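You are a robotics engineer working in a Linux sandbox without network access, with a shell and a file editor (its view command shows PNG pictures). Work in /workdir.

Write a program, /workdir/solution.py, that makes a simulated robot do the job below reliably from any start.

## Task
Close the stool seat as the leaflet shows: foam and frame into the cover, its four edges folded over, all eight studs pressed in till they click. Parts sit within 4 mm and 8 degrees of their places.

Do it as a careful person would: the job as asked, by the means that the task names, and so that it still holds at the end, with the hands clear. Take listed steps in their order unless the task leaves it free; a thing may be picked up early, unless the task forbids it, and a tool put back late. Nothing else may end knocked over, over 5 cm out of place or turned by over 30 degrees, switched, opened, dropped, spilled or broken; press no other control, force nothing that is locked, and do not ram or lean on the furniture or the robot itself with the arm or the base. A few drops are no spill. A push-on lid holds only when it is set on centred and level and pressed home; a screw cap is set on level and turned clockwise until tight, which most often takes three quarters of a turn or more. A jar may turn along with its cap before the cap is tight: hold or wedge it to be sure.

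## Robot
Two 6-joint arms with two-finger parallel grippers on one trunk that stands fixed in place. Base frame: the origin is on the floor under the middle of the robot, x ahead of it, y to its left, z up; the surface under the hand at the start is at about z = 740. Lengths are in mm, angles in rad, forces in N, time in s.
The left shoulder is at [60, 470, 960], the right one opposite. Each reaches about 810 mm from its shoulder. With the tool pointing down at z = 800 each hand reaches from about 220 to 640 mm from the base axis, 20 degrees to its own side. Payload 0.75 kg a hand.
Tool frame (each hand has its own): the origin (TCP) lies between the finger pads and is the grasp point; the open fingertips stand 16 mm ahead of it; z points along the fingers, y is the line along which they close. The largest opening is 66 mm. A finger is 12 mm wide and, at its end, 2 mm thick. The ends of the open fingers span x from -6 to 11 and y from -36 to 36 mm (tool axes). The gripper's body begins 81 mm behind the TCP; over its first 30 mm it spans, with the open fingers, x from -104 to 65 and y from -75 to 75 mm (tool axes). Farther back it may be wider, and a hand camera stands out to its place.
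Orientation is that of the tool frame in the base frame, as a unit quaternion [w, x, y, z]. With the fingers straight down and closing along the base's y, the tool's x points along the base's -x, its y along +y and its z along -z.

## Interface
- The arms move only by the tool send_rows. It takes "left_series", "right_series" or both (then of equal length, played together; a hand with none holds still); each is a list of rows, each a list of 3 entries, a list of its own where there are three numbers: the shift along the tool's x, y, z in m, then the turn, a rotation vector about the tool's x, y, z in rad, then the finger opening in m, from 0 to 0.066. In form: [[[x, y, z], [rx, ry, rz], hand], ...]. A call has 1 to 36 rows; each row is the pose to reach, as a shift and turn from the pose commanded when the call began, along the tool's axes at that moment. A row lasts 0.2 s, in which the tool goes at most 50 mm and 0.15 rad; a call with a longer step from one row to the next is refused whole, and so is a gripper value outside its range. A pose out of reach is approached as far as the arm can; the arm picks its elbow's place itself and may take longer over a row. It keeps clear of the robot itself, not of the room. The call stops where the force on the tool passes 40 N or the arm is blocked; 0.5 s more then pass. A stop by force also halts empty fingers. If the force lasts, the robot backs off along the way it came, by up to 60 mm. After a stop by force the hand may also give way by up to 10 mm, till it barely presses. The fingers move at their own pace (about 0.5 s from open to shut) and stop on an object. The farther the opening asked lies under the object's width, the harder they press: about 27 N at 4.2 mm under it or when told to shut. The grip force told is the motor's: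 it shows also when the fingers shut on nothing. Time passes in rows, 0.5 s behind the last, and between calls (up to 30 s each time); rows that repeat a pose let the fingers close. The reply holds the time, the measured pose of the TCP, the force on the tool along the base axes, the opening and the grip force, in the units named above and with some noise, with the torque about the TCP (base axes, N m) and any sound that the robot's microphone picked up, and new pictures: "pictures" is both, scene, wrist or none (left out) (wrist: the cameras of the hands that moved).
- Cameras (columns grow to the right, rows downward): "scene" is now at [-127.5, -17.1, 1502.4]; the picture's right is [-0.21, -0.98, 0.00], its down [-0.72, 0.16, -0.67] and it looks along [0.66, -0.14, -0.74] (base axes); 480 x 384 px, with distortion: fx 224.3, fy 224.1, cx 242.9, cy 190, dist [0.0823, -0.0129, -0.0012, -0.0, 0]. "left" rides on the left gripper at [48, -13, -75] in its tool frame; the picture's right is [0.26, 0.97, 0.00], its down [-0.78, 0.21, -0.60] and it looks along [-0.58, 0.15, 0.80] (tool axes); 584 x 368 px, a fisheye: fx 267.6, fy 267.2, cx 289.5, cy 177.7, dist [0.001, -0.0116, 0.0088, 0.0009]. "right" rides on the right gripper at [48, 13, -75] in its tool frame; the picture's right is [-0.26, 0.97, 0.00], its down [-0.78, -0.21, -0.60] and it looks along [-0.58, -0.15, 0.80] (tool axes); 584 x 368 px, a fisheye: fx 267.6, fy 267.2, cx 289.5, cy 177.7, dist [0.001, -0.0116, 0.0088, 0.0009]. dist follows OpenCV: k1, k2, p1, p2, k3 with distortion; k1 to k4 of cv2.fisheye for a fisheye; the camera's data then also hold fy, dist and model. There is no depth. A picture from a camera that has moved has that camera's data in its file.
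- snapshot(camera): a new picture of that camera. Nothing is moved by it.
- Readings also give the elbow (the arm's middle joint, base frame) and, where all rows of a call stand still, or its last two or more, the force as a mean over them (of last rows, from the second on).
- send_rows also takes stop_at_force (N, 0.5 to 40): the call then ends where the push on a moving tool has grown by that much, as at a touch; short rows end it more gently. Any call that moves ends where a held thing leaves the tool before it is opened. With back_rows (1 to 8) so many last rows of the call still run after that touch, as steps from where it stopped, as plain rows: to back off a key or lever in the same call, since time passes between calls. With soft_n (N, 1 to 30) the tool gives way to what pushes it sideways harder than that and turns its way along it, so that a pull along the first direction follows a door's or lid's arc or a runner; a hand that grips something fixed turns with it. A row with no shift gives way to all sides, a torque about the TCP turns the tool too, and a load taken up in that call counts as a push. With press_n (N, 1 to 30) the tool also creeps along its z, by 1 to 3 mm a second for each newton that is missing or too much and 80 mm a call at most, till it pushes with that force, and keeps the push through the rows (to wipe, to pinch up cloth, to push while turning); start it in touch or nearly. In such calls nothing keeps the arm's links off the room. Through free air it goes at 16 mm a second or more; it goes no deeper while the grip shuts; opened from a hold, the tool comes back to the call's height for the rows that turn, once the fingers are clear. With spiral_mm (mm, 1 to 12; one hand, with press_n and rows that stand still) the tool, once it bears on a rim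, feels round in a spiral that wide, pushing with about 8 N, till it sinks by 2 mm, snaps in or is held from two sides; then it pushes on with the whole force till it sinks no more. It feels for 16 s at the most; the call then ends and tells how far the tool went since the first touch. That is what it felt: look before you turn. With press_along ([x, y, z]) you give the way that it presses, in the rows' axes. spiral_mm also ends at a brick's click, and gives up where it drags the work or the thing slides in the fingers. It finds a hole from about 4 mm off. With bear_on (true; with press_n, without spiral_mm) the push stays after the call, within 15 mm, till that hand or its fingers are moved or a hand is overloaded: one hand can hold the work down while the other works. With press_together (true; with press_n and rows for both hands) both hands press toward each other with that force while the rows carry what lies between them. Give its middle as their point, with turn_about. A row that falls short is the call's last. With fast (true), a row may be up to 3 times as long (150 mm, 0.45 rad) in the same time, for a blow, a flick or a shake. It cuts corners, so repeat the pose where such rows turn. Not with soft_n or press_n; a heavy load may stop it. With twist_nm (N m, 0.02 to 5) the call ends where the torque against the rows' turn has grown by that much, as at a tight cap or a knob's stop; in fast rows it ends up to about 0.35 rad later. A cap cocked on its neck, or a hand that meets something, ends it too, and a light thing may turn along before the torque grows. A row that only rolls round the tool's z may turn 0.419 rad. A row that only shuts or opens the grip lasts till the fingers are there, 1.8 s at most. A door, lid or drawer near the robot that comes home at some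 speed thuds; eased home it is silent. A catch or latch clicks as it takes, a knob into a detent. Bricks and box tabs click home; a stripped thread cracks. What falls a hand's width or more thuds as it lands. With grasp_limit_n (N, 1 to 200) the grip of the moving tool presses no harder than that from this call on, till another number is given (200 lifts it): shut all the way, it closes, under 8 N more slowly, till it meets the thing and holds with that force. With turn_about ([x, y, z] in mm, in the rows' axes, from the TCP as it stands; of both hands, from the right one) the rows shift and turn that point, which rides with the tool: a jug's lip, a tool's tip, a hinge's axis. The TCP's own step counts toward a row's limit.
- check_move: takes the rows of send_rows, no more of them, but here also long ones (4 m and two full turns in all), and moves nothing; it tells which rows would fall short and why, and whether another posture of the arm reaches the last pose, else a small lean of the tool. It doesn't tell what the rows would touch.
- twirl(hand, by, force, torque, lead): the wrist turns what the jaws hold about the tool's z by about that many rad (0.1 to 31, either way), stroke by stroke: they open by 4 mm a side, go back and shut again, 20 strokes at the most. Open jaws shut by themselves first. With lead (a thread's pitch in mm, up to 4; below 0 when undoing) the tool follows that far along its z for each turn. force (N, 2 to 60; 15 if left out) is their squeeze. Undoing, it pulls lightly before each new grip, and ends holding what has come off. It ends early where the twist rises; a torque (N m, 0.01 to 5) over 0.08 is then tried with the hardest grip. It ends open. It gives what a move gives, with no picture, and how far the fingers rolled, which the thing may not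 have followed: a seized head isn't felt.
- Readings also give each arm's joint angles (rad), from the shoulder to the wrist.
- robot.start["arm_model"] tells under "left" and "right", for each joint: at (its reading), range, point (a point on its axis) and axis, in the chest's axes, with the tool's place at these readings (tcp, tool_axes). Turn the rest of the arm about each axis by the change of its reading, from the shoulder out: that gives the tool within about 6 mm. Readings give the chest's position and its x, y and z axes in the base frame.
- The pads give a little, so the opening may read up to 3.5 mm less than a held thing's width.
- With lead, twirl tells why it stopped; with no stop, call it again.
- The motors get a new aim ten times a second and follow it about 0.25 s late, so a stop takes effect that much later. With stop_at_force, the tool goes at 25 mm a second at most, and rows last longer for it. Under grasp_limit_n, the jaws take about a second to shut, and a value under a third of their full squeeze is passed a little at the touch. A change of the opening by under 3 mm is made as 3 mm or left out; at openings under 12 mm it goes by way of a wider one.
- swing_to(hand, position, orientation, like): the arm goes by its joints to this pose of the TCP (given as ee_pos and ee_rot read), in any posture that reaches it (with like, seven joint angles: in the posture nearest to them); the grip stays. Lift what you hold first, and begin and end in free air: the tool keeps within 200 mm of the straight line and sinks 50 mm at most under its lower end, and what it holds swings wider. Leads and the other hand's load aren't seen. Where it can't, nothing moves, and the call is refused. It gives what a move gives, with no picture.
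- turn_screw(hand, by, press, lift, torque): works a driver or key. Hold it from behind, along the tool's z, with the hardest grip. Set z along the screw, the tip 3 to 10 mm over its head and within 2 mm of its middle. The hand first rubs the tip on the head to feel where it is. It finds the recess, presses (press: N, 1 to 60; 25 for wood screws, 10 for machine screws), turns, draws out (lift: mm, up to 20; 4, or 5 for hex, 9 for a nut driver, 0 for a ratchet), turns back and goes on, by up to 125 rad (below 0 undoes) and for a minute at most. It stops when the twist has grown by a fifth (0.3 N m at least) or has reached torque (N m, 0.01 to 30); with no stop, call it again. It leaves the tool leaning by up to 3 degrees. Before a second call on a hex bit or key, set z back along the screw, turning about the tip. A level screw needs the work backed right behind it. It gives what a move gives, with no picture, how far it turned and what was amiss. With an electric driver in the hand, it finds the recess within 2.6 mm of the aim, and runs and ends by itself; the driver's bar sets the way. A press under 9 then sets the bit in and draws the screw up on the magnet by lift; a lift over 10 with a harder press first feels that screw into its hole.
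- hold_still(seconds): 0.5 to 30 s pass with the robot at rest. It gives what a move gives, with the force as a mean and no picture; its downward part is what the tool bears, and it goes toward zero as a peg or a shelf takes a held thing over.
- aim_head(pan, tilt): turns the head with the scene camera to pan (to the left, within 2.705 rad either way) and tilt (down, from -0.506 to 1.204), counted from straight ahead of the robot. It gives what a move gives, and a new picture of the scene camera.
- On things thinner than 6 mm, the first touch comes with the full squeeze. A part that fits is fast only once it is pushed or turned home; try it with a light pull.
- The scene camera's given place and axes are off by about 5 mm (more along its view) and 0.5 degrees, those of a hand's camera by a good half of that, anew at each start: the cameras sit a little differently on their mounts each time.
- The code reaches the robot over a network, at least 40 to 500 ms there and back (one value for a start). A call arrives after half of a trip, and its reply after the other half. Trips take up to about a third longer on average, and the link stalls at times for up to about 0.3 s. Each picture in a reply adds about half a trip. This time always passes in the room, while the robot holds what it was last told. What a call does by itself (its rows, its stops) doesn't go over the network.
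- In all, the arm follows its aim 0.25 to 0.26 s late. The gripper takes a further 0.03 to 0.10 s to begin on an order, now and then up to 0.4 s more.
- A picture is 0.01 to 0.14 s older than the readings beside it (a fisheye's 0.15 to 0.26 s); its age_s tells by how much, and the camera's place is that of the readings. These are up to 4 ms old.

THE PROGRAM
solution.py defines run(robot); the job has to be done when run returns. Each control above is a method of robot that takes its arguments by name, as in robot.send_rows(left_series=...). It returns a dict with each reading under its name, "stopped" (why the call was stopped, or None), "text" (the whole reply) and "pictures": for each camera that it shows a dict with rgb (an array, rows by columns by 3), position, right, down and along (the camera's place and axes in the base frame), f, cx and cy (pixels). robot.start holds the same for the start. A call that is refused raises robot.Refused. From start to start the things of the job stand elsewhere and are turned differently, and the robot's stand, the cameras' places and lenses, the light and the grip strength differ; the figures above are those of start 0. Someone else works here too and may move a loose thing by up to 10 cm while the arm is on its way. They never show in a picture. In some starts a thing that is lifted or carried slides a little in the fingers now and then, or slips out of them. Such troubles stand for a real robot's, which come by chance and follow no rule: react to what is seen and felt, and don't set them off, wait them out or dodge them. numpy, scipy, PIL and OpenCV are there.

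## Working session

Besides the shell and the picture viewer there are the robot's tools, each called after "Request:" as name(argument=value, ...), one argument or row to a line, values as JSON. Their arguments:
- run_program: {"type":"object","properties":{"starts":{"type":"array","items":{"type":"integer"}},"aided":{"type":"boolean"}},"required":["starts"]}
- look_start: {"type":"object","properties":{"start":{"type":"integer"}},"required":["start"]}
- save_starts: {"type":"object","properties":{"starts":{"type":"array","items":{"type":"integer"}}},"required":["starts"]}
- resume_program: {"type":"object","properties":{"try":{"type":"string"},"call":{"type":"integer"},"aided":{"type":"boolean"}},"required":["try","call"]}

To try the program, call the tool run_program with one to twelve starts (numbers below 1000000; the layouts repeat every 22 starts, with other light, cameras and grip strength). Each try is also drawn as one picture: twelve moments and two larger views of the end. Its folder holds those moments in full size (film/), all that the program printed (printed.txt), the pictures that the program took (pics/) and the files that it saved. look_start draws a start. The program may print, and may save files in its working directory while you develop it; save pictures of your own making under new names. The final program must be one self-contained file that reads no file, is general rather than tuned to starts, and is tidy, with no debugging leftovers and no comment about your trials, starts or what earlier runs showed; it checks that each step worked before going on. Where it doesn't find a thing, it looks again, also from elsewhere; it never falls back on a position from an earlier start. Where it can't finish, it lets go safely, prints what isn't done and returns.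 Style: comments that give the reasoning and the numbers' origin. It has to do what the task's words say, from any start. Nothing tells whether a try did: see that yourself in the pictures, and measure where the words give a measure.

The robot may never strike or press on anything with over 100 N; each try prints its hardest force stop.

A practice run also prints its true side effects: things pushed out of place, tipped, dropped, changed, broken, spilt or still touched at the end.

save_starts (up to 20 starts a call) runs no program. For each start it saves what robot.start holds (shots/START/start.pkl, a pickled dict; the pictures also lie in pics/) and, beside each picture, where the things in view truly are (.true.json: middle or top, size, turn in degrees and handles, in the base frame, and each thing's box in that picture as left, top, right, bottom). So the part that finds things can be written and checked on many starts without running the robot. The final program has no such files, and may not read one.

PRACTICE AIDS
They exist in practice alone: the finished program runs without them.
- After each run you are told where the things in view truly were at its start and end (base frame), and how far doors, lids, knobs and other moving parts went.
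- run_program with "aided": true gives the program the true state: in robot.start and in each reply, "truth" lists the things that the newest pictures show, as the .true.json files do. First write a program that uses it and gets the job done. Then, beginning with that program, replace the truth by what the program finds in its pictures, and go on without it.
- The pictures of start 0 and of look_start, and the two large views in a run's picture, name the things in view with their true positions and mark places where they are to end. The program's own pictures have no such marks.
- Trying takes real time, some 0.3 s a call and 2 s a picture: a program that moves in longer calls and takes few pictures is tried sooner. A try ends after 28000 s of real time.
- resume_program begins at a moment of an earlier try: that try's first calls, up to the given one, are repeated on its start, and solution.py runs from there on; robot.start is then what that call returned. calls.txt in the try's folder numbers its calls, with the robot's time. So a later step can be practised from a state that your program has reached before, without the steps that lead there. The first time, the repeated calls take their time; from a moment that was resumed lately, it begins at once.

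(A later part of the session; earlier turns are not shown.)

Request:
run_program(
  starts=[5,13,18,14,23,24,26,29,31,32,39,41],
  aided=true,
)

```text
start 5: the program ran to its end; ended at 1613 s after 773 calls; force stops 0; side effects: none; picture: runs/061_start5/film.png
truly, at the start (base frame, mm): sewn seat cover middle [395.0, -44.0, 764.0], turned -87.0 degrees; cored foam cushion middle [358.0, 252.0, 760.0], turned 1.0 degrees; webbed stool frame middle [350.0, -344.0, 750.0], turned -5.0 degrees; seat stud middle [546.0, 142.0, 754.0], turned -169.0 degrees; seat stud middle [419.0, 413.0, 754.0], turned -101.0 degrees; seat stud middle [616.0, 126.0, 754.0], turned 36.0 degrees; seat stud middle [505.0, 193.0, 754.0], turned 175.0 degrees; seat stud middle [612.0, -363.0, 754.0], turned 164.0 degrees; seat stud middle [603.0, -203.0, 754.0], turned -97.0 degrees; seat stud middle [691.0, -310.0, 754.0], turned -27.0 degrees; left cover edge middle [387.0, 117.0, 790.0], turned to 132.0 degrees (shut 0.0, open 140.0); right cover edge middle [402.0, -204.0, 790.0], turned to 132.0 degrees (shut 0.0, open 140.0); front cover edge middle [249.0, -50.0, 790.0], turned to 132.0 degrees (shut 0.0, open 140.0); stud block middle [546.0, -360.0, 752.0], turned -90.0 degrees; back cover edge middle [540.0, -37.0, 790.0], turned to 132.0 degrees (shut 0.0, open 140.0); stud block middle [564.0, 286.0, 752.0], turned -85.0 degrees
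truly, at the end (base frame, mm): sewn seat cover middle [375.0, 2.0, 764.0], turned -88.0 degrees; cored foam cushion middle [375.0, 3.0, 764.0], turned -89.0 degrees; webbed stool frame middle [375.0, 2.0, 794.0], turned -88.0 degrees; seat stud middle [429.0, 120.0, 806.0], turned -104.0 degrees; seat stud middle [271.0, 69.0, 806.0], turned 172.0 degrees; seat stud middle [313.0, 117.0, 806.0], turned 107.0 degrees; seat stud middle [475.0, 75.0, 806.0], turned 13.0 degrees; seat stud middle [320.0, -117.0, 806.0], turned -154.0 degrees; seat stud middle [479.0, -65.0, 806.0], turned 124.0 degrees; seat stud middle [275.0, -71.0, 806.0], turned -43.0 degrees; seat stud middle [436.0, -113.0, 806.0], turned 9.0 degrees; stud block middle [546.0, -360.0, 752.0], turned -90.0 degrees; right cover edge middle [378.0, -126.0, 803.0], turned to -0.0 degrees (shut 0.0, open 140.0); left cover edge middle [371.0, 130.0, 803.0], turned to -0.0 degrees (shut 0.0, open 140.0); stud block middle [564.0, 286.0, 752.0], turned -85.0 degrees; notched rail middle [418.0, 785.0, 764.0], turned -90.0 degrees
truly, parts that move: left cover edge turns from 0 (shut) to 140 (open) degrees: 132 at the start, -0 to 132.6 on the way, -0 at the end; right cover edge turns from 0 (shut) to 140 (open) degrees: 132 at the start, -0 to 132.7 on the way, -0 at the end; front cover edge turns from 0 (shut) to 140 (open) degrees: 132 at the start, -0 to 132.4 on the way, -0 at the end; back cover edge turns from 0 (shut) to 140 (open) degrees: 132 at the start, -0 to 132.5 on the way, -0 at the end
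setting a stud: a stud is not where it was
snaps 8 clicked {0, 1, 2, 3, 4, 5, 6, 7}
calls 773 pics 138 real 1193 s cpu 59

start 13: the program ran to its end; ended at 1458 s after 710 calls; force stops 0; side effects: none; picture: runs/061_start13/film.png
truly, at the start (base frame, mm): sewn seat cover middle [364.0, 16.0, 764.0], turned -90.0 degrees; cored foam cushion middle [350.0, 349.0, 760.0], turned 5.0 degrees; webbed stool frame middle [365.0, -323.0, 750.0], turned -2.0 degrees; seat stud middle [676.0, 377.0, 754.0], turned -17.0 degrees; seat stud middle [557.0, 160.0, 754.0], turned 128.0 degrees; seat stud middle [682.0, 250.0, 754.0], turned -131.0 degrees; seat stud middle [629.0, -308.0, 754.0], turned 122.0 degrees; seat stud middle [670.0, -375.0, 754.0], turned -61.0 degrees; seat stud middle [444.0, -503.0, 754.0], turned -151.0 degrees; seat stud middle [555.0, -214.0, 754.0], turned -75.0 degrees; left cover edge middle [365.0, 177.0, 790.0], turned to 132.0 degrees (shut 0.0, open 140.0); right cover edge middle [363.0, -144.0, 790.0], turned to 132.0 degrees (shut 0.0, open 140.0); front cover edge middle [219.0, 17.0, 790.0], turned to 132.0 degrees (shut 0.0, open 140.0); back cover edge middle [510.0, 15.0, 790.0], turned to 132.0 degrees (shut 0.0, open 140.0); stud block middle [546.0, -360.0, 752.0], turned -90.0 degrees; stud block middle [546.0, 300.0, 752.0], turned -90.0 degrees
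truly, at the end (base frame, mm): sewn seat cover middle [369.0, -2.0, 764.0], turned -90.0 degrees; cored foam cushion middle [370.0, -2.0, 764.0], turned -91.0 degrees; webbed stool frame middle [370.0, -2.0, 794.0], turned -90.0 degrees; seat stud middle [472.0, 68.0, 806.0], turned -84.0 degrees; seat stud middle [268.0, 68.0, 806.0], turned -167.0 degrees; seat stud middle [428.0, 115.0, 806.0], turned 175.0 degrees; seat stud middle [428.0, -119.0, 806.0], turned 154.0 degrees; seat stud middle [472.0, -72.0, 806.0], turned 4.0 degrees; seat stud middle [312.0, -119.0, 806.0], turned -78.0 degrees; seat stud middle [268.0, -72.0, 806.0], turned -43.0 degrees; stud block middle [546.0, -360.0, 752.0], turned -90.0 degrees; stud block middle [546.0, 300.0, 752.0], turned -90.0 degrees; left cover edge middle [369.0, 126.0, 803.0], turned to -0.0 degrees (shut 0.0, open 140.0); right cover edge middle [369.0, -130.0, 803.0], turned to -0.0 degrees (shut 0.0, open 140.0); notched rail middle [418.0, 785.0, 764.0], turned -90.0 degrees
truly, parts that move: left cover edge turns from 0 (shut) to 140 (open) degrees: 132 at the start, -0 to 132.6 on the way, -0 at the end; right cover edge turns from 0 (shut) to 140 (open) degrees: 132 at the start, -0 to 132.7 on the way, -0 at the end; front cover edge turns from 0 (shut) to 140 (open) degrees: 132 at the start, -0 to 132.3 on the way, -0 at the end; back cover edge turns from 0 (shut) to 140 (open) degrees: 132 at the start, -0 to 132.5 on the way, -0 at the end
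snaps 8 clicked {0, 1, 2, 3, 4, 5, 6, 7}
calls 710 pics 128 real 1165 s cpu 54

start 18: the program ran to its end; ended at 1516 s after 703 calls; force stops 0; side effects: none; picture: runs/061_start18/film.png
truly, at the start (base frame, mm): sewn seat cover middle [371.0, -11.0, 764.0], turned -95.0 degrees; cored foam cushion middle [361.0, 351.0, 760.0], turned 2.0 degrees; webbed stool frame middle [331.0, -330.0, 750.0], turned -5.0 degrees; seat stud middle [421.0, 183.0, 754.0], turned 140.0 degrees; seat stud middle [673.0, 202.0, 754.0], turned 88.0 degrees; seat stud middle [495.0, 190.0, 754.0], turned 13.0 degrees; seat stud middle [612.0, 186.0, 754.0], turned -65.0 degrees; seat stud middle [519.0, -237.0, 754.0], turned 46.0 degrees; seat stud middle [709.0, -472.0, 754.0], turned 165.0 degrees; seat stud middle [652.0, -375.0, 754.0], turned -142.0 degrees; seat stud middle [645.0, -454.0, 754.0], turned 35.0 degrees; left cover edge middle [384.0, 149.0, 790.0], turned to 132.0 degrees (shut 0.0, open 140.0); right cover edge middle [358.0, -171.0, 790.0], turned to 132.0 degrees (shut 0.0, open 140.0); front cover edge middle [226.0, 1.0, 790.0], turned to 132.0 degrees (shut 0.0, open 140.0); back cover edge middle [516.0, -23.0, 790.0], turned to 132.0 degrees (shut 0.0, open 140.0); stud block middle [546.0, -360.0, 752.0], turned -90.0 degrees
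truly, at the end (base frame, mm): sewn seat cover middle [377.0, -2.0, 764.0], turned -90.0 degrees; cored foam cushion middle [379.0, -2.0, 764.0], turned -90.0 degrees; webbed stool frame middle [378.0, 0.0, 794.0], turned -90.0 degrees; seat stud middle [319.0, 116.0, 806.0], turned 147.0 degrees; seat stud middle [479.0, 70.0, 806.0], turned 114.0 degrees; seat stud middle [275.0, 69.0, 806.0], turned 86.0 degrees; seat stud middle [435.0, 117.0, 806.0], turned -14.0 degrees; seat stud middle [320.0, -118.0, 806.0], turned -32.0 degrees; seat stud middle [480.0, -70.0, 806.0], turned -174.0 degrees; seat stud middle [436.0, -117.0, 806.0], turned -107.0 degrees; seat stud middle [276.0, -71.0, 806.0], turned 103.0 degrees; stud block middle [546.0, -360.0, 752.0], turned -90.0 degrees; stud block middle [546.0, 300.0, 752.0], turned -90.0 degrees; right cover edge middle [378.0, -129.0, 803.0], turned to -0.0 degrees (shut 0.0, open 140.0); left cover edge middle [377.0, 126.0, 803.0], turned to -0.0 degrees (shut 0.0, open 140.0); notched rail middle [418.0, 785.0, 764.0], turned -90.0 degrees
truly, parts that move: left cover edge turns from 0 (shut) to 140 (open) degrees: 132 at the start, -0 to 132.5 on the way, -0 at the end; right cover edge turns from 0 (shut) to 140 (open) degrees: 132 at the start, -0 to 132.6 on the way, -0 at the end; front cover edge turns from 0 (shut) to 140 (open) degrees: 132 at the start, -0 to 132.3 on the way, -0 at the end; back cover edge turns from 0 (shut) to 140 (open) degrees: 132 at the start, -0 to 132.4 on the way, -0 at the end
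setting a stud: a stud is not in its hole
setting a stud: an eyelet does not show
snaps 8 clicked {0, 1, 2, 3, 4, 5, 6, 7}
calls 703 pics 131 real 1188 s cpu 57

start 14: the program ran to its end; ended at 1589 s after 715 calls; force stops 0; side effects: none; picture: runs/061_start14/film.png
truly, at the start (base frame, mm): sewn seat cover middle [389.0, -16.0, 764.0], turned -84.0 degrees; cored foam cushion middle [362.0, 359.0, 760.0], turned -7.0 degrees; webbed stool frame middle [335.0, -348.0, 750.0], turned -3.0 degrees; seat stud middle [588.0, 136.0, 754.0], turned -154.0 degrees; seat stud middle [610.0, 261.0, 754.0], turned 48.0 degrees; seat stud middle [505.0, -201.0, 754.0], turned -27.0 degrees; seat stud middle [699.0, -370.0, 754.0], turned -91.0 degrees; right cover edge middle [407.0, -175.0, 790.0], turned to 132.0 degrees (shut 0.0, open 140.0); left cover edge middle [371.0, 144.0, 790.0], turned to 132.0 degrees (shut 0.0, open 140.0); front cover edge middle [244.0, -32.0, 790.0], turned to 132.0 degrees (shut 0.0, open 140.0); back cover edge middle [533.0, 1.0, 790.0], turned to 132.0 degrees (shut 0.0, open 140.0); stud block middle [546.0, -360.0, 752.0], turned -90.0 degrees; stud block middle [546.0, 300.0, 752.0], turned -90.0 degrees
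truly, at the end (base frame, mm): sewn seat cover middle [367.0, -2.0, 764.0], turned -91.0 degrees; cored foam cushion middle [366.0, -3.0, 764.0], turned -91.0 degrees; webbed stool frame middle [367.0, -2.0, 794.0], turned -91.0 degrees; seat stud middle [267.0, 70.0, 806.0], turned -103.0 degrees; seat stud middle [471.0, 66.0, 806.0], turned -8.0 degrees; seat stud middle [428.0, 114.0, 806.0], turned 103.0 degrees; seat stud middle [312.0, 116.0, 806.0], turned 48.0 degrees; seat stud middle [468.0, -74.0, 806.0], turned -160.0 degrees; seat stud middle [264.0, -70.0, 806.0], turned -5.0 degrees; seat stud middle [423.0, -120.0, 806.0], turned -144.0 degrees; seat stud middle [307.0, -118.0, 806.0], turned 3.0 degrees; stud block middle [546.0, -360.0, 752.0], turned -90.0 degrees; stud block middle [546.0, 300.0, 752.0], turned -90.0 degrees; left cover edge middle [369.0, 126.0, 803.0], turned to -0.0 degrees (shut 0.0, open 140.0); right cover edge middle [365.0, -130.0, 803.0], turned to -0.0 degrees (shut 0.0, open 140.0); notched rail middle [418.0, 785.0, 764.0], turned -90.0 degrees
truly, parts that move: right cover edge turns from 0 (shut) to 140 (open) degrees: 132 at the start, -0 to 132.6 on the way, -0 at the end; left cover edge turns from 0 (shut) to 140 (open) degrees: 132 at the start, -0 to 132.5 on the way, -0 at the end; front cover edge turns from 0 (shut) to 140 (open) degrees: 132 at the start, -0 to 132.2 on the way, -0 at the end; back cover edge turns from 0 (shut) to 140 (open) degrees: 132 at the start, -0 to 132.5 on the way, -0 at the end
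snaps 8 clicked {0, 1, 2, 3, 4, 5, 6, 7}
calls 715 pics 136 real 1168 s cpu 59

start 23: the program ran to its end; ended at 1698 s after 815 calls; force stops 0; side effects: none; picture: runs/061_start23/film.png
truly, at the start (base frame, mm): sewn seat cover middle [418.0, -10.0, 764.0], turned -86.0 degrees; cored foam cushion middle [391.0, 292.0, 760.0], turned -1.0 degrees; webbed stool frame middle [409.0, -328.0, 750.0], turned -2.0 degrees; seat stud middle [709.0, 429.0, 754.0], turned 121.0 degrees; seat stud middle [667.0, 335.0, 754.0], turned 110.0 degrees; seat stud middle [640.0, 139.0, 754.0], turned 66.0 degrees; seat stud middle [565.0, 259.0, 754.0], turned -17.0 degrees; seat stud middle [610.0, 6.0, 754.0], turned 10.0 degrees; seat stud middle [698.0, -533.0, 754.0], turned -106.0 degrees; seat stud middle [580.0, -196.0, 754.0], turned -95.0 degrees; seat stud middle [713.0, -410.0, 754.0], turned 43.0 degrees; notched rail middle [468.0, 785.0, 764.0], turned -90.0 degrees; right cover edge middle [428.0, -170.0, 790.0], turned to 132.0 degrees (shut 0.0, open 140.0); front cover edge middle [273.0, -19.0, 790.0], turned to 132.0 degrees (shut 0.0, open 140.0); long cleat middle [403.0, 872.0, 746.0], turned -90.0 degrees; back cover edge middle [564.0, -1.0, 790.0], turned to 132.0 degrees (shut 0.0, open 140.0)
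truly, at the end (base frame, mm): sewn seat cover middle [369.0, 1.0, 764.0], turned -89.0 degrees; cored foam cushion middle [367.0, 2.0, 764.0], turned -90.0 degrees; webbed stool frame middle [368.0, 0.0, 794.0], turned -89.0 degrees; seat stud middle [425.0, 118.0, 806.0], turned 150.0 degrees; seat stud middle [266.0, 69.0, 806.0], turned -25.0 degrees; seat stud middle [309.0, 117.0, 806.0], turned -16.0 degrees; seat stud middle [471.0, -69.0, 806.0], turned -81.0 degrees; seat stud middle [469.0, 71.0, 806.0], turned 70.0 degrees; seat stud middle [427.0, -116.0, 806.0], turned -140.0 degrees; seat stud middle [311.0, -117.0, 806.0], turned -163.0 degrees; seat stud middle [267.0, -71.0, 806.0], turned 176.0 degrees; stud block middle [596.0, -360.0, 752.0], turned -90.0 degrees; right cover edge middle [370.0, -127.0, 803.0], turned to -0.0 degrees (shut 0.0, open 140.0); left cover edge middle [367.0, 129.0, 803.0], turned to -0.0 degrees (shut 0.0, open 140.0); stud block middle [596.0, 300.0, 752.0], turned -90.0 degrees; notched rail middle [468.0, 785.0, 764.0], turned -90.0 degrees
truly, parts that move: right cover edge turns from 0 (shut) to 140 (open) degrees: 132 at the start, -0 to 132.7 on the way, -0 at the end; front cover edge turns from 0 (shut) to 140 (open) degrees: 132 at the start, -0 to 132.3 on the way, -0 at the end; back cover edge turns from 0 (shut) to 140 (open) degrees: 132 at the start, -0 to 132.5 on the way, -0 at the end; left cover edge turns from 0 (shut) to 140 (open) degrees: 132 at the start, -0 to 132.7 on the way, -0 at the end
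setting a stud: a stud is not where it was
setting a stud: a stud is harder to get at than it seemed
setting a stud: a stud is not where it was
pressing a stud: a stud is not in its hole
setting a stud: a stud is not where it was
snaps 8 clicked {0, 1, 2, 3, 5, 6, 7}
calls 815 pics 146 real 1314 s cpu 65

start 24: the program ran to its end; ended at 1261 s after 652 calls; force stops 0; side effects: none; picture: runs/061_start24/film.png
truly, at the start (base frame, mm): sewn seat cover middle [402.0, -26.0, 764.0], turned -97.0 degrees; cored foam cushion middle [342.0, 335.0, 760.0], turned 4.0 degrees; webbed stool frame middle [351.0, -339.0, 750.0], turned -8.0 degrees; seat stud middle [551.0, 443.0, 754.0], turned -6.0 degrees; seat stud middle [533.0, 174.0, 754.0], turned 135.0 degrees; seat stud middle [641.0, 206.0, 754.0], turned 112.0 degrees; seat stud middle [609.0, -174.0, 754.0], turned 101.0 degrees; seat stud middle [739.0, -346.0, 754.0], turned -21.0 degrees; seat stud middle [597.0, -220.0, 754.0], turned 54.0 degrees; seat stud middle [485.0, -509.0, 754.0], turned -170.0 degrees; right cover edge middle [382.0, -185.0, 790.0], turned to 132.0 degrees (shut 0.0, open 140.0); notched rail middle [418.0, 785.0, 764.0], turned -90.0 degrees; stud block middle [546.0, -360.0, 752.0], turned -90.0 degrees; long cleat middle [353.0, 872.0, 746.0], turned -90.0 degrees; back cover edge middle [546.0, -43.0, 790.0], turned to 132.0 degrees (shut 0.0, open 140.0); front cover edge middle [257.0, -8.0, 790.0], turned to 132.0 degrees (shut 0.0, open 140.0)
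truly, at the end (base frame, mm): sewn seat cover middle [364.0, 3.0, 764.0], turned -89.0 degrees; cored foam cushion middle [366.0, 2.0, 764.0], turned -89.0 degrees; webbed stool frame middle [363.0, 3.0, 794.0], turned -89.0 degrees; seat stud middle [260.0, 71.0, 806.0], turned -163.0 degrees; seat stud middle [464.0, 74.0, 806.0], turned -109.0 degrees; seat stud middle [303.0, 119.0, 806.0], turned -146.0 degrees; seat stud middle [419.0, 121.0, 806.0], turned 131.0 degrees; seat stud middle [423.0, -113.0, 806.0], turned 136.0 degrees; seat stud middle [466.0, -66.0, 806.0], turned 28.0 degrees; seat stud middle [262.0, -69.0, 806.0], turned 3.0 degrees; seat stud middle [307.0, -115.0, 806.0], turned 16.0 degrees; stud block middle [546.0, -360.0, 752.0], turned -90.0 degrees; stud block middle [546.0, 300.0, 752.0], turned -90.0 degrees; left cover edge middle [362.0, 131.0, 803.0], turned to -0.0 degrees (shut 0.0, open 140.0); right cover edge middle [366.0, -124.0, 803.0], turned to -0.0 degrees (shut 0.0, open 140.0); notched rail middle [418.0, 785.0, 764.0], turned -90.0 degrees
truly, parts that move: right cover edge turns from 0 (shut) to 140 (open) degrees: 132 at the start, -0 to 132.6 on the way, -0 at the end; back cover edge turns from 0 (shut) to 140 (open) degrees: 132 at the start, -0 to 132.4 on the way, -0 at the end; front cover edge turns from 0 (shut) to 140 (open) degrees: 132 at the start, -0 to 132.2 on the way, -0 at the end; left cover edge turns from 0 (shut) to 140 (open) degrees: 132 at the start, -0 to 132.5 on the way, -0 at the end
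snaps 8 clicked {0, 1, 2, 3, 4, 5, 6, 7}
calls 652 pics 120 real 1023 s cpu 49

start 26: the program ran to its end; ended at 1399 s after 749 calls; force stops 0; side effects: none; picture: runs/061_start26/film.png
truly, at the start (base frame, mm): sewn seat cover middle [393.0, -56.0, 764.0], turned -82.0 degrees; cored foam cushion middle [357.0, 266.0, 760.0], turned -6.0 degrees; webbed stool frame middle [344.0, -467.0, 750.0], turned 174.0 degrees; seat stud middle [710.0, 252.0, 754.0], turned 4.0 degrees; seat stud middle [659.0, 417.0, 754.0], turned 165.0 degrees; seat stud middle [745.0, 297.0, 754.0], turned -15.0 degrees; seat stud middle [472.0, -290.0, 754.0], turned -70.0 degrees; seat stud middle [616.0, -396.0, 754.0], turned 83.0 degrees; seat stud middle [580.0, -233.0, 754.0], turned 90.0 degrees; right cover edge middle [414.0, -215.0, 790.0], turned to 132.0 degrees (shut 0.0, open 140.0); notched rail middle [418.0, 785.0, 764.0], turned -90.0 degrees; stud block middle [546.0, -360.0, 752.0], turned -90.0 degrees; long cleat middle [353.0, 872.0, 746.0], turned -90.0 degrees; front cover edge middle [248.0, -76.0, 790.0], turned to 132.0 degrees (shut 0.0, open 140.0); back cover edge middle [537.0, -37.0, 790.0], turned to 132.0 degrees (shut 0.0, open 140.0); leaflet middle [736.0, -101.0, 873.0], turned -84.0 degrees
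truly, at the end (base frame, mm): sewn seat cover middle [373.0, -7.0, 764.0], turned -91.0 degrees; cored foam cushion middle [374.0, -5.0, 764.0], turned -91.0 degrees; webbed stool frame middle [374.0, -7.0, 794.0], turned -91.0 degrees; seat stud middle [273.0, 64.0, 806.0], turned -8.0 degrees; seat stud middle [477.0, 61.0, 806.0], turned -88.0 degrees; seat stud middle [317.0, 111.0, 806.0], turned -151.0 degrees; seat stud middle [433.0, 109.0, 806.0], turned 21.0 degrees; seat stud middle [314.0, -123.0, 806.0], turned -60.0 degrees; seat stud middle [475.0, -79.0, 806.0], turned 167.0 degrees; seat stud middle [271.0, -76.0, 806.0], turned 33.0 degrees; seat stud middle [430.0, -125.0, 806.0], turned -32.0 degrees; stud block middle [546.0, -360.0, 752.0], turned -90.0 degrees; stud block middle [546.0, 300.0, 752.0], turned -90.0 degrees; right cover edge middle [371.0, -134.0, 803.0], turned to -0.0 degrees (shut 0.0, open 140.0); left cover edge middle [374.0, 121.0, 803.0], turned to -0.0 degrees (shut 0.0, open 140.0); notched rail middle [418.0, 785.0, 764.0], turned -90.0 degrees
truly, parts that move: right cover edge turns from 0 (shut) to 140 (open) degrees: 132 at the start, -0 to 132.7 on the way, -0 at the end; front cover edge turns from 0 (shut) to 140 (open) degrees: 132 at the start, -0 to 132.3 on the way, -0 at the end; back cover edge turns from 0 (shut) to 140 (open) degrees: 132 at the start, -0 to 132.5 on the way, -0 at the end; left cover edge turns from 0 (shut) to 140 (open) degrees: 132 at the start, -0 to 132.6 on the way, -0 at the end
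setting a stud: a stud is not where it was
snaps 8 clicked {0, 1, 2, 3, 4, 5, 6, 7}
calls 749 pics 132 real 1082 s cpu 54

start 29: the program ran to its end; ended at 1430 s after 735 calls; force stops 0; side effects: none; picture: runs/061_start29/film.png
truly, at the start (base frame, mm): sewn seat cover middle [376.0, 14.0, 764.0], turned -95.0 degrees; cored foam cushion middle [339.0, 360.0, 760.0], turned 172.0 degrees; webbed stool frame middle [332.0, -383.0, 750.0], turned 2.0 degrees; seat stud middle [583.0, -31.0, 754.0], turned -162.0 degrees; seat stud middle [598.0, 220.0, 754.0], turned -80.0 degrees; seat stud middle [614.0, 283.0, 754.0], turned -157.0 degrees; seat stud middle [643.0, -380.0, 754.0], turned -162.0 degrees; seat stud middle [594.0, -175.0, 754.0], turned 155.0 degrees; seat stud middle [424.0, -225.0, 754.0], turned -23.0 degrees; seat stud middle [617.0, -333.0, 754.0], turned 146.0 degrees; right cover edge middle [363.0, -146.0, 790.0], turned to 132.0 degrees (shut 0.0, open 140.0); front cover edge middle [230.0, 25.0, 790.0], turned to 132.0 degrees (shut 0.0, open 140.0); stud block middle [556.0, -370.0, 752.0], turned -87.0 degrees; left cover edge middle [388.0, 174.0, 790.0], turned to 132.0 degrees (shut 0.0, open 140.0); back cover edge middle [521.0, 2.0, 790.0], turned to 132.0 degrees (shut 0.0, open 140.0)
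truly, at the end (base frame, mm): sewn seat cover middle [377.0, -5.0, 764.0], turned -90.0 degrees; cored foam cushion middle [379.0, -5.0, 764.0], turned 90.0 degrees; webbed stool frame middle [377.0, -5.0, 794.0], turned 90.0 degrees; seat stud middle [479.0, -75.0, 806.0], turned 131.0 degrees; seat stud middle [319.0, 112.0, 806.0], turned -95.0 degrees; seat stud middle [275.0, 65.0, 806.0], turned -114.0 degrees; seat stud middle [435.0, 112.0, 806.0], turned 83.0 degrees; seat stud middle [275.0, -75.0, 806.0], turned -100.0 degrees; seat stud middle [479.0, 65.0, 806.0], turned 136.0 degrees; seat stud middle [319.0, -122.0, 806.0], turned -16.0 degrees; seat stud middle [435.0, -122.0, 806.0], turned 38.0 degrees; stud block middle [556.0, -370.0, 752.0], turned -87.0 degrees; stud block middle [546.0, 300.0, 752.0], turned -90.0 degrees; right cover edge middle [377.0, -132.0, 803.0], turned to -0.0 degrees (shut 0.0, open 140.0); left cover edge middle [377.0, 123.0, 803.0], turned to -0.0 degrees (shut 0.0, open 140.0); notched rail middle [418.0, 785.0, 764.0], turned -90.0 degrees
truly, parts that move: right cover edge turns from 0 (shut) to 140 (open) degrees: 132 at the start, -0 to 132.6 on the way, -0 at the end; front cover edge turns from 0 (shut) to 140 (open) degrees: 132 at the start, -0 to 132.3 on the way, -0 at the end; left cover edge turns from 0 (shut) to 140 (open) degrees: 132 at the start, -0 to 132.6 on the way, -0 at the end; back cover edge turns from 0 (shut) to 140 (open) degrees: 132 at the start, -0 to 132.4 on the way, -0 at the end
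setting a stud: a stud is not where it was
snaps 8 clicked {0, 1, 2, 3, 4, 5, 6, 7}
calls 735 pics 132 real 1096 s cpu 56

start 31: the program ran to its end; ended at 1405 s after 702 calls; force stops 0; side effects: none; picture: runs/061_start31/film.png
truly, at the start (base frame, mm): sewn seat cover middle [395.0, -94.0, 764.0], turned -93.0 degrees; cored foam cushion middle [376.0, 300.0, 760.0], turned 1.0 degrees; webbed stool frame middle [410.0, -427.0, 750.0], turned 1.0 degrees; seat stud middle [601.0, 9.0, 754.0], turned -119.0 degrees; seat stud middle [572.0, 327.0, 762.0], turned 86.0 degrees; seat stud middle [725.0, 311.0, 754.0], turned -6.0 degrees; seat stud middle [654.0, 384.0, 754.0], turned 97.0 degrees; seat stud middle [637.0, -47.0, 754.0], turned -14.0 degrees; seat stud middle [658.0, -346.0, 754.0], turned -41.0 degrees; seat stud middle [584.0, -280.0, 754.0], turned 27.0 degrees; right cover edge middle [388.0, -254.0, 790.0], turned to 132.0 degrees (shut 0.0, open 140.0); back cover edge middle [540.0, -100.0, 790.0], turned to 132.0 degrees (shut 0.0, open 140.0); front cover edge middle [250.0, -87.0, 790.0], turned to 132.0 degrees (shut 0.0, open 140.0); left cover edge middle [402.0, 66.0, 790.0], turned to 132.0 degrees (shut 0.0, open 140.0); stud block middle [596.0, -410.0, 752.0], turned -90.0 degrees; leaflet middle [775.0, -48.0, 873.0], turned -90.0 degrees
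truly, at the end (base frame, mm): sewn seat cover middle [369.0, 9.0, 764.0], turned -89.0 degrees; cored foam cushion middle [369.0, 8.0, 764.0], turned -90.0 degrees; webbed stool frame middle [370.0, 9.0, 794.0], turned 91.0 degrees; seat stud middle [471.0, 80.0, 806.0], turned -55.0 degrees; seat stud middle [267.0, 77.0, 806.0], turned 20.0 degrees; seat stud middle [427.0, 127.0, 806.0], turned -100.0 degrees; seat stud middle [311.0, 125.0, 806.0], turned 43.0 degrees; seat stud middle [314.0, -109.0, 806.0], turned -39.0 degrees; seat stud middle [269.0, -63.0, 806.0], turned -63.0 degrees; seat stud middle [473.0, -60.0, 806.0], turned 91.0 degrees; seat stud middle [430.0, -107.0, 806.0], turned 40.0 degrees; stud block middle [596.0, -410.0, 752.0], turned -90.0 degrees; left cover edge middle [367.0, 137.0, 803.0], turned to -0.0 degrees (shut 0.0, open 140.0); right cover edge middle [371.0, -119.0, 803.0], turned to -0.0 degrees (shut 0.0, open 140.0); notched rail middle [468.0, 735.0, 764.0], turned -90.0 degrees; stud block middle [596.0, 250.0, 752.0], turned -90.0 degrees
truly, parts that move: right cover edge turns from 0 (shut) to 140 (open) degrees: 132 at the start, -0 to 132.7 on the way, -0 at the end; back cover edge turns from 0 (shut) to 140 (open) degrees: 132 at the start, -0 to 132.5 on the way, -0 at the end; front cover edge turns from 0 (shut) to 140 (open) degrees: 132 at the start, -0 to 132.3 on the way, -0 at the end; left cover edge turns from 0 (shut) to 140 (open) degrees: 132 at the start, -0 to 132.6 on the way, -0 at the end
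setting a stud: a stud is harder to get at than it seemed
setting a stud: a stud is harder to get at than it seemed
snaps 8 clicked {0, 1, 2, 3, 4, 5, 6, 7}
calls 702 pics 126 real 1076 s cpu 55

start 32: the program ran to its end; ended at 1547 s after 757 calls; force stops 0; side effects: none; picture: runs/061_start32/film.png
truly, at the start (base frame, mm): sewn seat cover middle [376.0, -21.0, 764.0], turned -87.0 degrees; cored foam cushion middle [338.0, 346.0, 760.0], turned -5.0 degrees; webbed stool frame middle [338.0, -387.0, 750.0], turned -4.0 degrees; seat stud middle [651.0, 337.0, 754.0], turned -11.0 degrees; seat stud middle [493.0, 167.0, 754.0], turned 109.0 degrees; seat stud middle [637.0, 295.0, 754.0], turned 167.0 degrees; seat stud middle [659.0, -322.0, 754.0], turned -25.0 degrees; seat stud middle [579.0, -133.0, 754.0], turned 109.0 degrees; seat stud middle [611.0, -210.0, 754.0], turned 163.0 degrees; left cover edge middle [367.0, 139.0, 790.0], turned to 132.0 degrees (shut 0.0, open 140.0); front cover edge middle [231.0, -29.0, 790.0], turned to 132.0 degrees (shut 0.0, open 140.0); right cover edge middle [385.0, -182.0, 790.0], turned to 132.0 degrees (shut 0.0, open 140.0); back cover edge middle [521.0, -13.0, 790.0], turned to 132.0 degrees (shut 0.0, open 140.0)
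truly, at the end (base frame, mm): sewn seat cover middle [364.0, 10.0, 764.0], turned -89.0 degrees; cored foam cushion middle [366.0, 8.0, 764.0], turned -89.0 degrees; webbed stool frame middle [364.0, 9.0, 794.0], turned 91.0 degrees; seat stud middle [465.0, 81.0, 806.0], turned 5.0 degrees; seat stud middle [261.0, 77.0, 806.0], turned 75.0 degrees; seat stud middle [304.0, 125.0, 806.0], turned -145.0 degrees; seat stud middle [420.0, 127.0, 806.0], turned 144.0 degrees; seat stud middle [264.0, -63.0, 806.0], turned 29.0 degrees; seat stud middle [468.0, -59.0, 806.0], turned -21.0 degrees; seat stud middle [309.0, -109.0, 806.0], turned 55.0 degrees; seat stud middle [425.0, -107.0, 806.0], turned 108.0 degrees; stud block middle [546.0, -360.0, 752.0], turned -90.0 degrees; left cover edge middle [362.0, 138.0, 803.0], turned to -0.0 degrees (shut 0.0, open 140.0); stud block middle [546.0, 300.0, 752.0], turned -90.0 degrees; right cover edge middle [367.0, -118.0, 803.0], turned to -0.0 degrees (shut 0.0, open 140.0)
truly, parts that move: left cover edge turns from 0 (shut) to 140 (open) degrees: 132 at the start, -0 to 132.7 on the way, -0 at the end; front cover edge turns from 0 (shut) to 140 (open) degrees: 132 at the start, -0 to 132.3 on the way, -0 at the end; right cover edge turns from 0 (shut) to 140 (open) degrees: 132 at the start, -0 to 132.7 on the way, -0 at the end; back cover edge turns from 0 (shut) to 140 (open) degrees: 132 at the start, -0 to 132.5 on the way, -0 at the end
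snaps 8 clicked {0, 1, 2, 3, 5, 6, 7}
calls 757 pics 131 real 1216 s cpu 54

start 39: the program ran to its end; ended at 1963 s after 810 calls; force stops 0; side effects: none; picture: runs/061_start39/film.png
truly, at the start (base frame, mm): sewn seat cover middle [393.0, -86.0, 764.0], turned -93.0 degrees; cored foam cushion middle [376.0, 311.0, 760.0], turned -1.0 degrees; webbed stool frame middle [399.0, -381.0, 750.0], turned -4.0 degrees; seat stud middle [596.0, -39.0, 754.0], turned 89.0 degrees; seat stud middle [532.0, 281.0, 754.0], turned 28.0 degrees; seat stud middle [749.0, -305.0, 754.0], turned 87.0 degrees; seat stud middle [681.0, -281.0, 754.0], turned 63.0 degrees; right cover edge middle [384.0, -247.0, 790.0], turned to 132.0 degrees (shut 0.0, open 140.0); stud block middle [596.0, -410.0, 752.0], turned -90.0 degrees; notched rail middle [468.0, 735.0, 764.0], turned -90.0 degrees; back cover edge middle [538.0, -94.0, 790.0], turned to 132.0 degrees (shut 0.0, open 140.0); long cleat middle [403.0, 822.0, 746.0], turned -90.0 degrees; front cover edge middle [248.0, -79.0, 790.0], turned to 132.0 degrees (shut 0.0, open 140.0); left cover edge middle [402.0, 74.0, 790.0], turned to 132.0 degrees (shut 0.0, open 140.0); leaflet middle [774.0, -37.0, 873.0], turned -92.0 degrees
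truly, at the end (base frame, mm): sewn seat cover middle [375.0, 7.0, 764.0], turned -89.0 degrees; cored foam cushion middle [376.0, 8.0, 764.0], turned -89.0 degrees; webbed stool frame middle [375.0, 7.0, 794.0], turned 91.0 degrees; seat stud middle [314.0, 123.0, 806.0], turned -135.0 degrees; seat stud middle [435.0, -108.0, 806.0], turned 24.0 degrees; seat stud middle [430.0, 126.0, 806.0], turned 147.0 degrees; seat stud middle [475.0, 80.0, 806.0], turned -139.0 degrees; seat stud middle [274.0, -65.0, 806.0], turned 89.0 degrees; seat stud middle [271.0, 75.0, 806.0], turned 175.0 degrees; seat stud middle [478.0, -60.0, 806.0], turned 75.0 degrees; seat stud middle [319.0, -111.0, 806.0], turned 93.0 degrees; stud block middle [596.0, -410.0, 752.0], turned -90.0 degrees; left cover edge middle [372.0, 135.0, 803.0], turned to -0.0 degrees (shut 0.0, open 140.0); right cover edge middle [377.0, -121.0, 803.0], turned to -0.0 degrees (shut 0.0, open 140.0); notched rail middle [468.0, 735.0, 764.0], turned -90.0 degrees; stud block middle [595.0, 240.0, 752.0], turned -96.0 degrees
truly, parts that move: right cover edge turns from 0 (shut) to 140 (open) degrees: 132 at the start, -0 to 132.8 on the way, -0 at the end; back cover edge turns from 0 (shut) to 140 (open) degrees: 132 at the start, -0 to 132.6 on the way, -0 at the end; front cover edge turns from 0 (shut) to 140 (open) degrees: 132 at the start, -0 to 132.4 on the way, -0 at the end; left cover edge turns from 0 (shut) to 140 (open) degrees: 132 at the start, -0 to 132.7 on the way, -0 at the end
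setting a stud: a stud is not where it was
snaps 8 clicked {0, 1, 2, 3, 4, 5, 6, 7}
calls 810 pics 139 real 1419 s cpu 56

start 41: the program ran to its end; ended at 2314 s after 1010 calls; force stops 0; side effects: none; picture: runs/061_start41/film.png
truly, at the start (base frame, mm): sewn seat cover middle [394.0, -64.0, 764.0], turned -92.0 degrees; cored foam cushion middle [386.0, 315.0, 760.0], turned 6.0 degrees; webbed stool frame middle [381.0, -400.0, 750.0], turned -1.0 degrees; seat stud middle [719.0, 290.0, 754.0], turned 99.0 degrees; seat stud middle [568.0, 9.0, 754.0], turned 16.0 degrees; seat stud middle [778.0, -376.0, 754.0], turned -76.0 degrees; seat stud middle [695.0, -337.0, 754.0], turned 34.0 degrees; seat stud middle [572.0, -187.0, 754.0], turned -25.0 degrees; right cover edge middle [387.0, -224.0, 790.0], turned to 132.0 degrees (shut 0.0, open 140.0); notched rail middle [468.0, 785.0, 764.0], turned -90.0 degrees; front cover edge middle [249.0, -58.0, 790.0], turned to 132.0 degrees (shut 0.0, open 140.0); long cleat middle [403.0, 872.0, 746.0], turned -90.0 degrees; back cover edge middle [540.0, -70.0, 790.0], turned to 132.0 degrees (shut 0.0, open 140.0); stud block middle [596.0, -360.0, 752.0], turned -90.0 degrees; left cover edge middle [401.0, 96.0, 790.0], turned to 132.0 degrees (shut 0.0, open 140.0)
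truly, at the end (base frame, mm): sewn seat cover middle [373.0, 5.0, 764.0], turned -91.0 degrees; cored foam cushion middle [373.0, 4.0, 764.0], turned -91.0 degrees; webbed stool frame middle [373.0, 4.0, 794.0], turned 89.0 degrees; seat stud middle [433.0, 121.0, 806.0], turned 105.0 degrees; seat stud middle [272.0, 75.0, 806.0], turned -76.0 degrees; seat stud middle [317.0, 122.0, 806.0], turned 76.0 degrees; seat stud middle [476.0, 73.0, 806.0], turned -13.0 degrees; seat stud middle [475.0, -67.0, 806.0], turned -91.0 degrees; seat stud middle [271.0, -65.0, 806.0], turned -27.0 degrees; seat stud middle [430.0, -113.0, 806.0], turned 140.0 degrees; seat stud middle [314.0, -112.0, 806.0], turned -110.0 degrees; stud block middle [587.0, 348.0, 752.0], turned -86.0 degrees; left cover edge middle [374.0, 133.0, 803.0], turned to -0.0 degrees (shut 0.0, open 140.0); stud block middle [596.0, -360.0, 752.0], turned -90.0 degrees; right cover edge middle [371.0, -123.0, 803.0], turned to -0.0 degrees (shut 0.0, open 140.0); notched rail middle [468.0, 785.0, 764.0], turned -90.0 degrees
truly, parts that move: right cover edge turns from 0 (shut) to 140 (open) degrees: 132 at the start, -0 to 132.7 on the way, -0 at the end; front cover edge turns from 0 (shut) to 140 (open) degrees: 132 at the start, -0 to 132.4 on the way, -0 at the end; back cover edge turns from 0 (shut) to 140 (open) degrees: 132 at the start, -0 to 132.5 on the way, -0 at the end; left cover edge turns from 0 (shut) to 140 (open) degrees: 132 at the start, -0 to 132.6 on the way, -0 at the end
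setting a stud: the stud does not show in the fingers
setting a stud: a stud is not where it was
snaps 8 clicked {0, 1, 2, 3, 4, 5, 6, 7}
calls 1010 pics 165 real 1850 s cpu 63
```

```bash
cd /workdir; ls; ls src dev; wc -l src/*; cat dev/build.py; cat dev/stub.py; cat dev/exp.py
```

```text
dev
pics
runs
shots
solution.py
src
start0
view
dev:
__pycache__
build.py
e.py
ed.py
ev.py
exp.py
exp_full.py
held.pkl
lay.py
lib.py
mk.py
mk2.py
ms.py
pl.py
runner.py
sheet.py
stub.py
studs.pkl
t1.py
t2.py
t3.py
t4.py
t5.py
t6.py
t7.py
t8.py
t9.py
tr.sh

src:
10_geometry.py
20_edges.py
25_shapes.py
27_studs.py
30_map.py
40_room.py
50_arm.py
60_cell.py
70_parts.py
80_setting.py
90_job.py
   231 src/10_geometry.py
   151 src/20_edges.py
    79 src/25_shapes.py
    97 src/27_studs.py
   119 src/30_map.py
    91 src/40_room.py
   199 src/50_arm.py
   520 src/60_cell.py
   345 src/70_parts.py
   396 src/80_setting.py
   103 src/90_job.py
  2331 total
# concatenates src/*.py into one file
import glob,sys
parts=[open(f).read().strip('\n') for f in sorted(glob.glob('/workdir/src/*.py'))]
s='\n\n\n'.join(parts)+'\n'
s=''.join(l for l in s.splitlines(True) if 'self.dbg' not in l)
open(sys.argv[1] if len(sys.argv)>1 else '/workdir/solution.py','w').write(s); print(s.count('\n'),'lines')
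import sys; sys.path.insert(0,'/workdir/dev')
from runner import run
def experiment(robot):
    c=Job(robot); robot.cell=c
    try: c.run()
    except Trouble as e:
        c.give_up(); print('NOT DONE',e)
    print('snaps',c.snaps(),'clicked',c.clicked)
```

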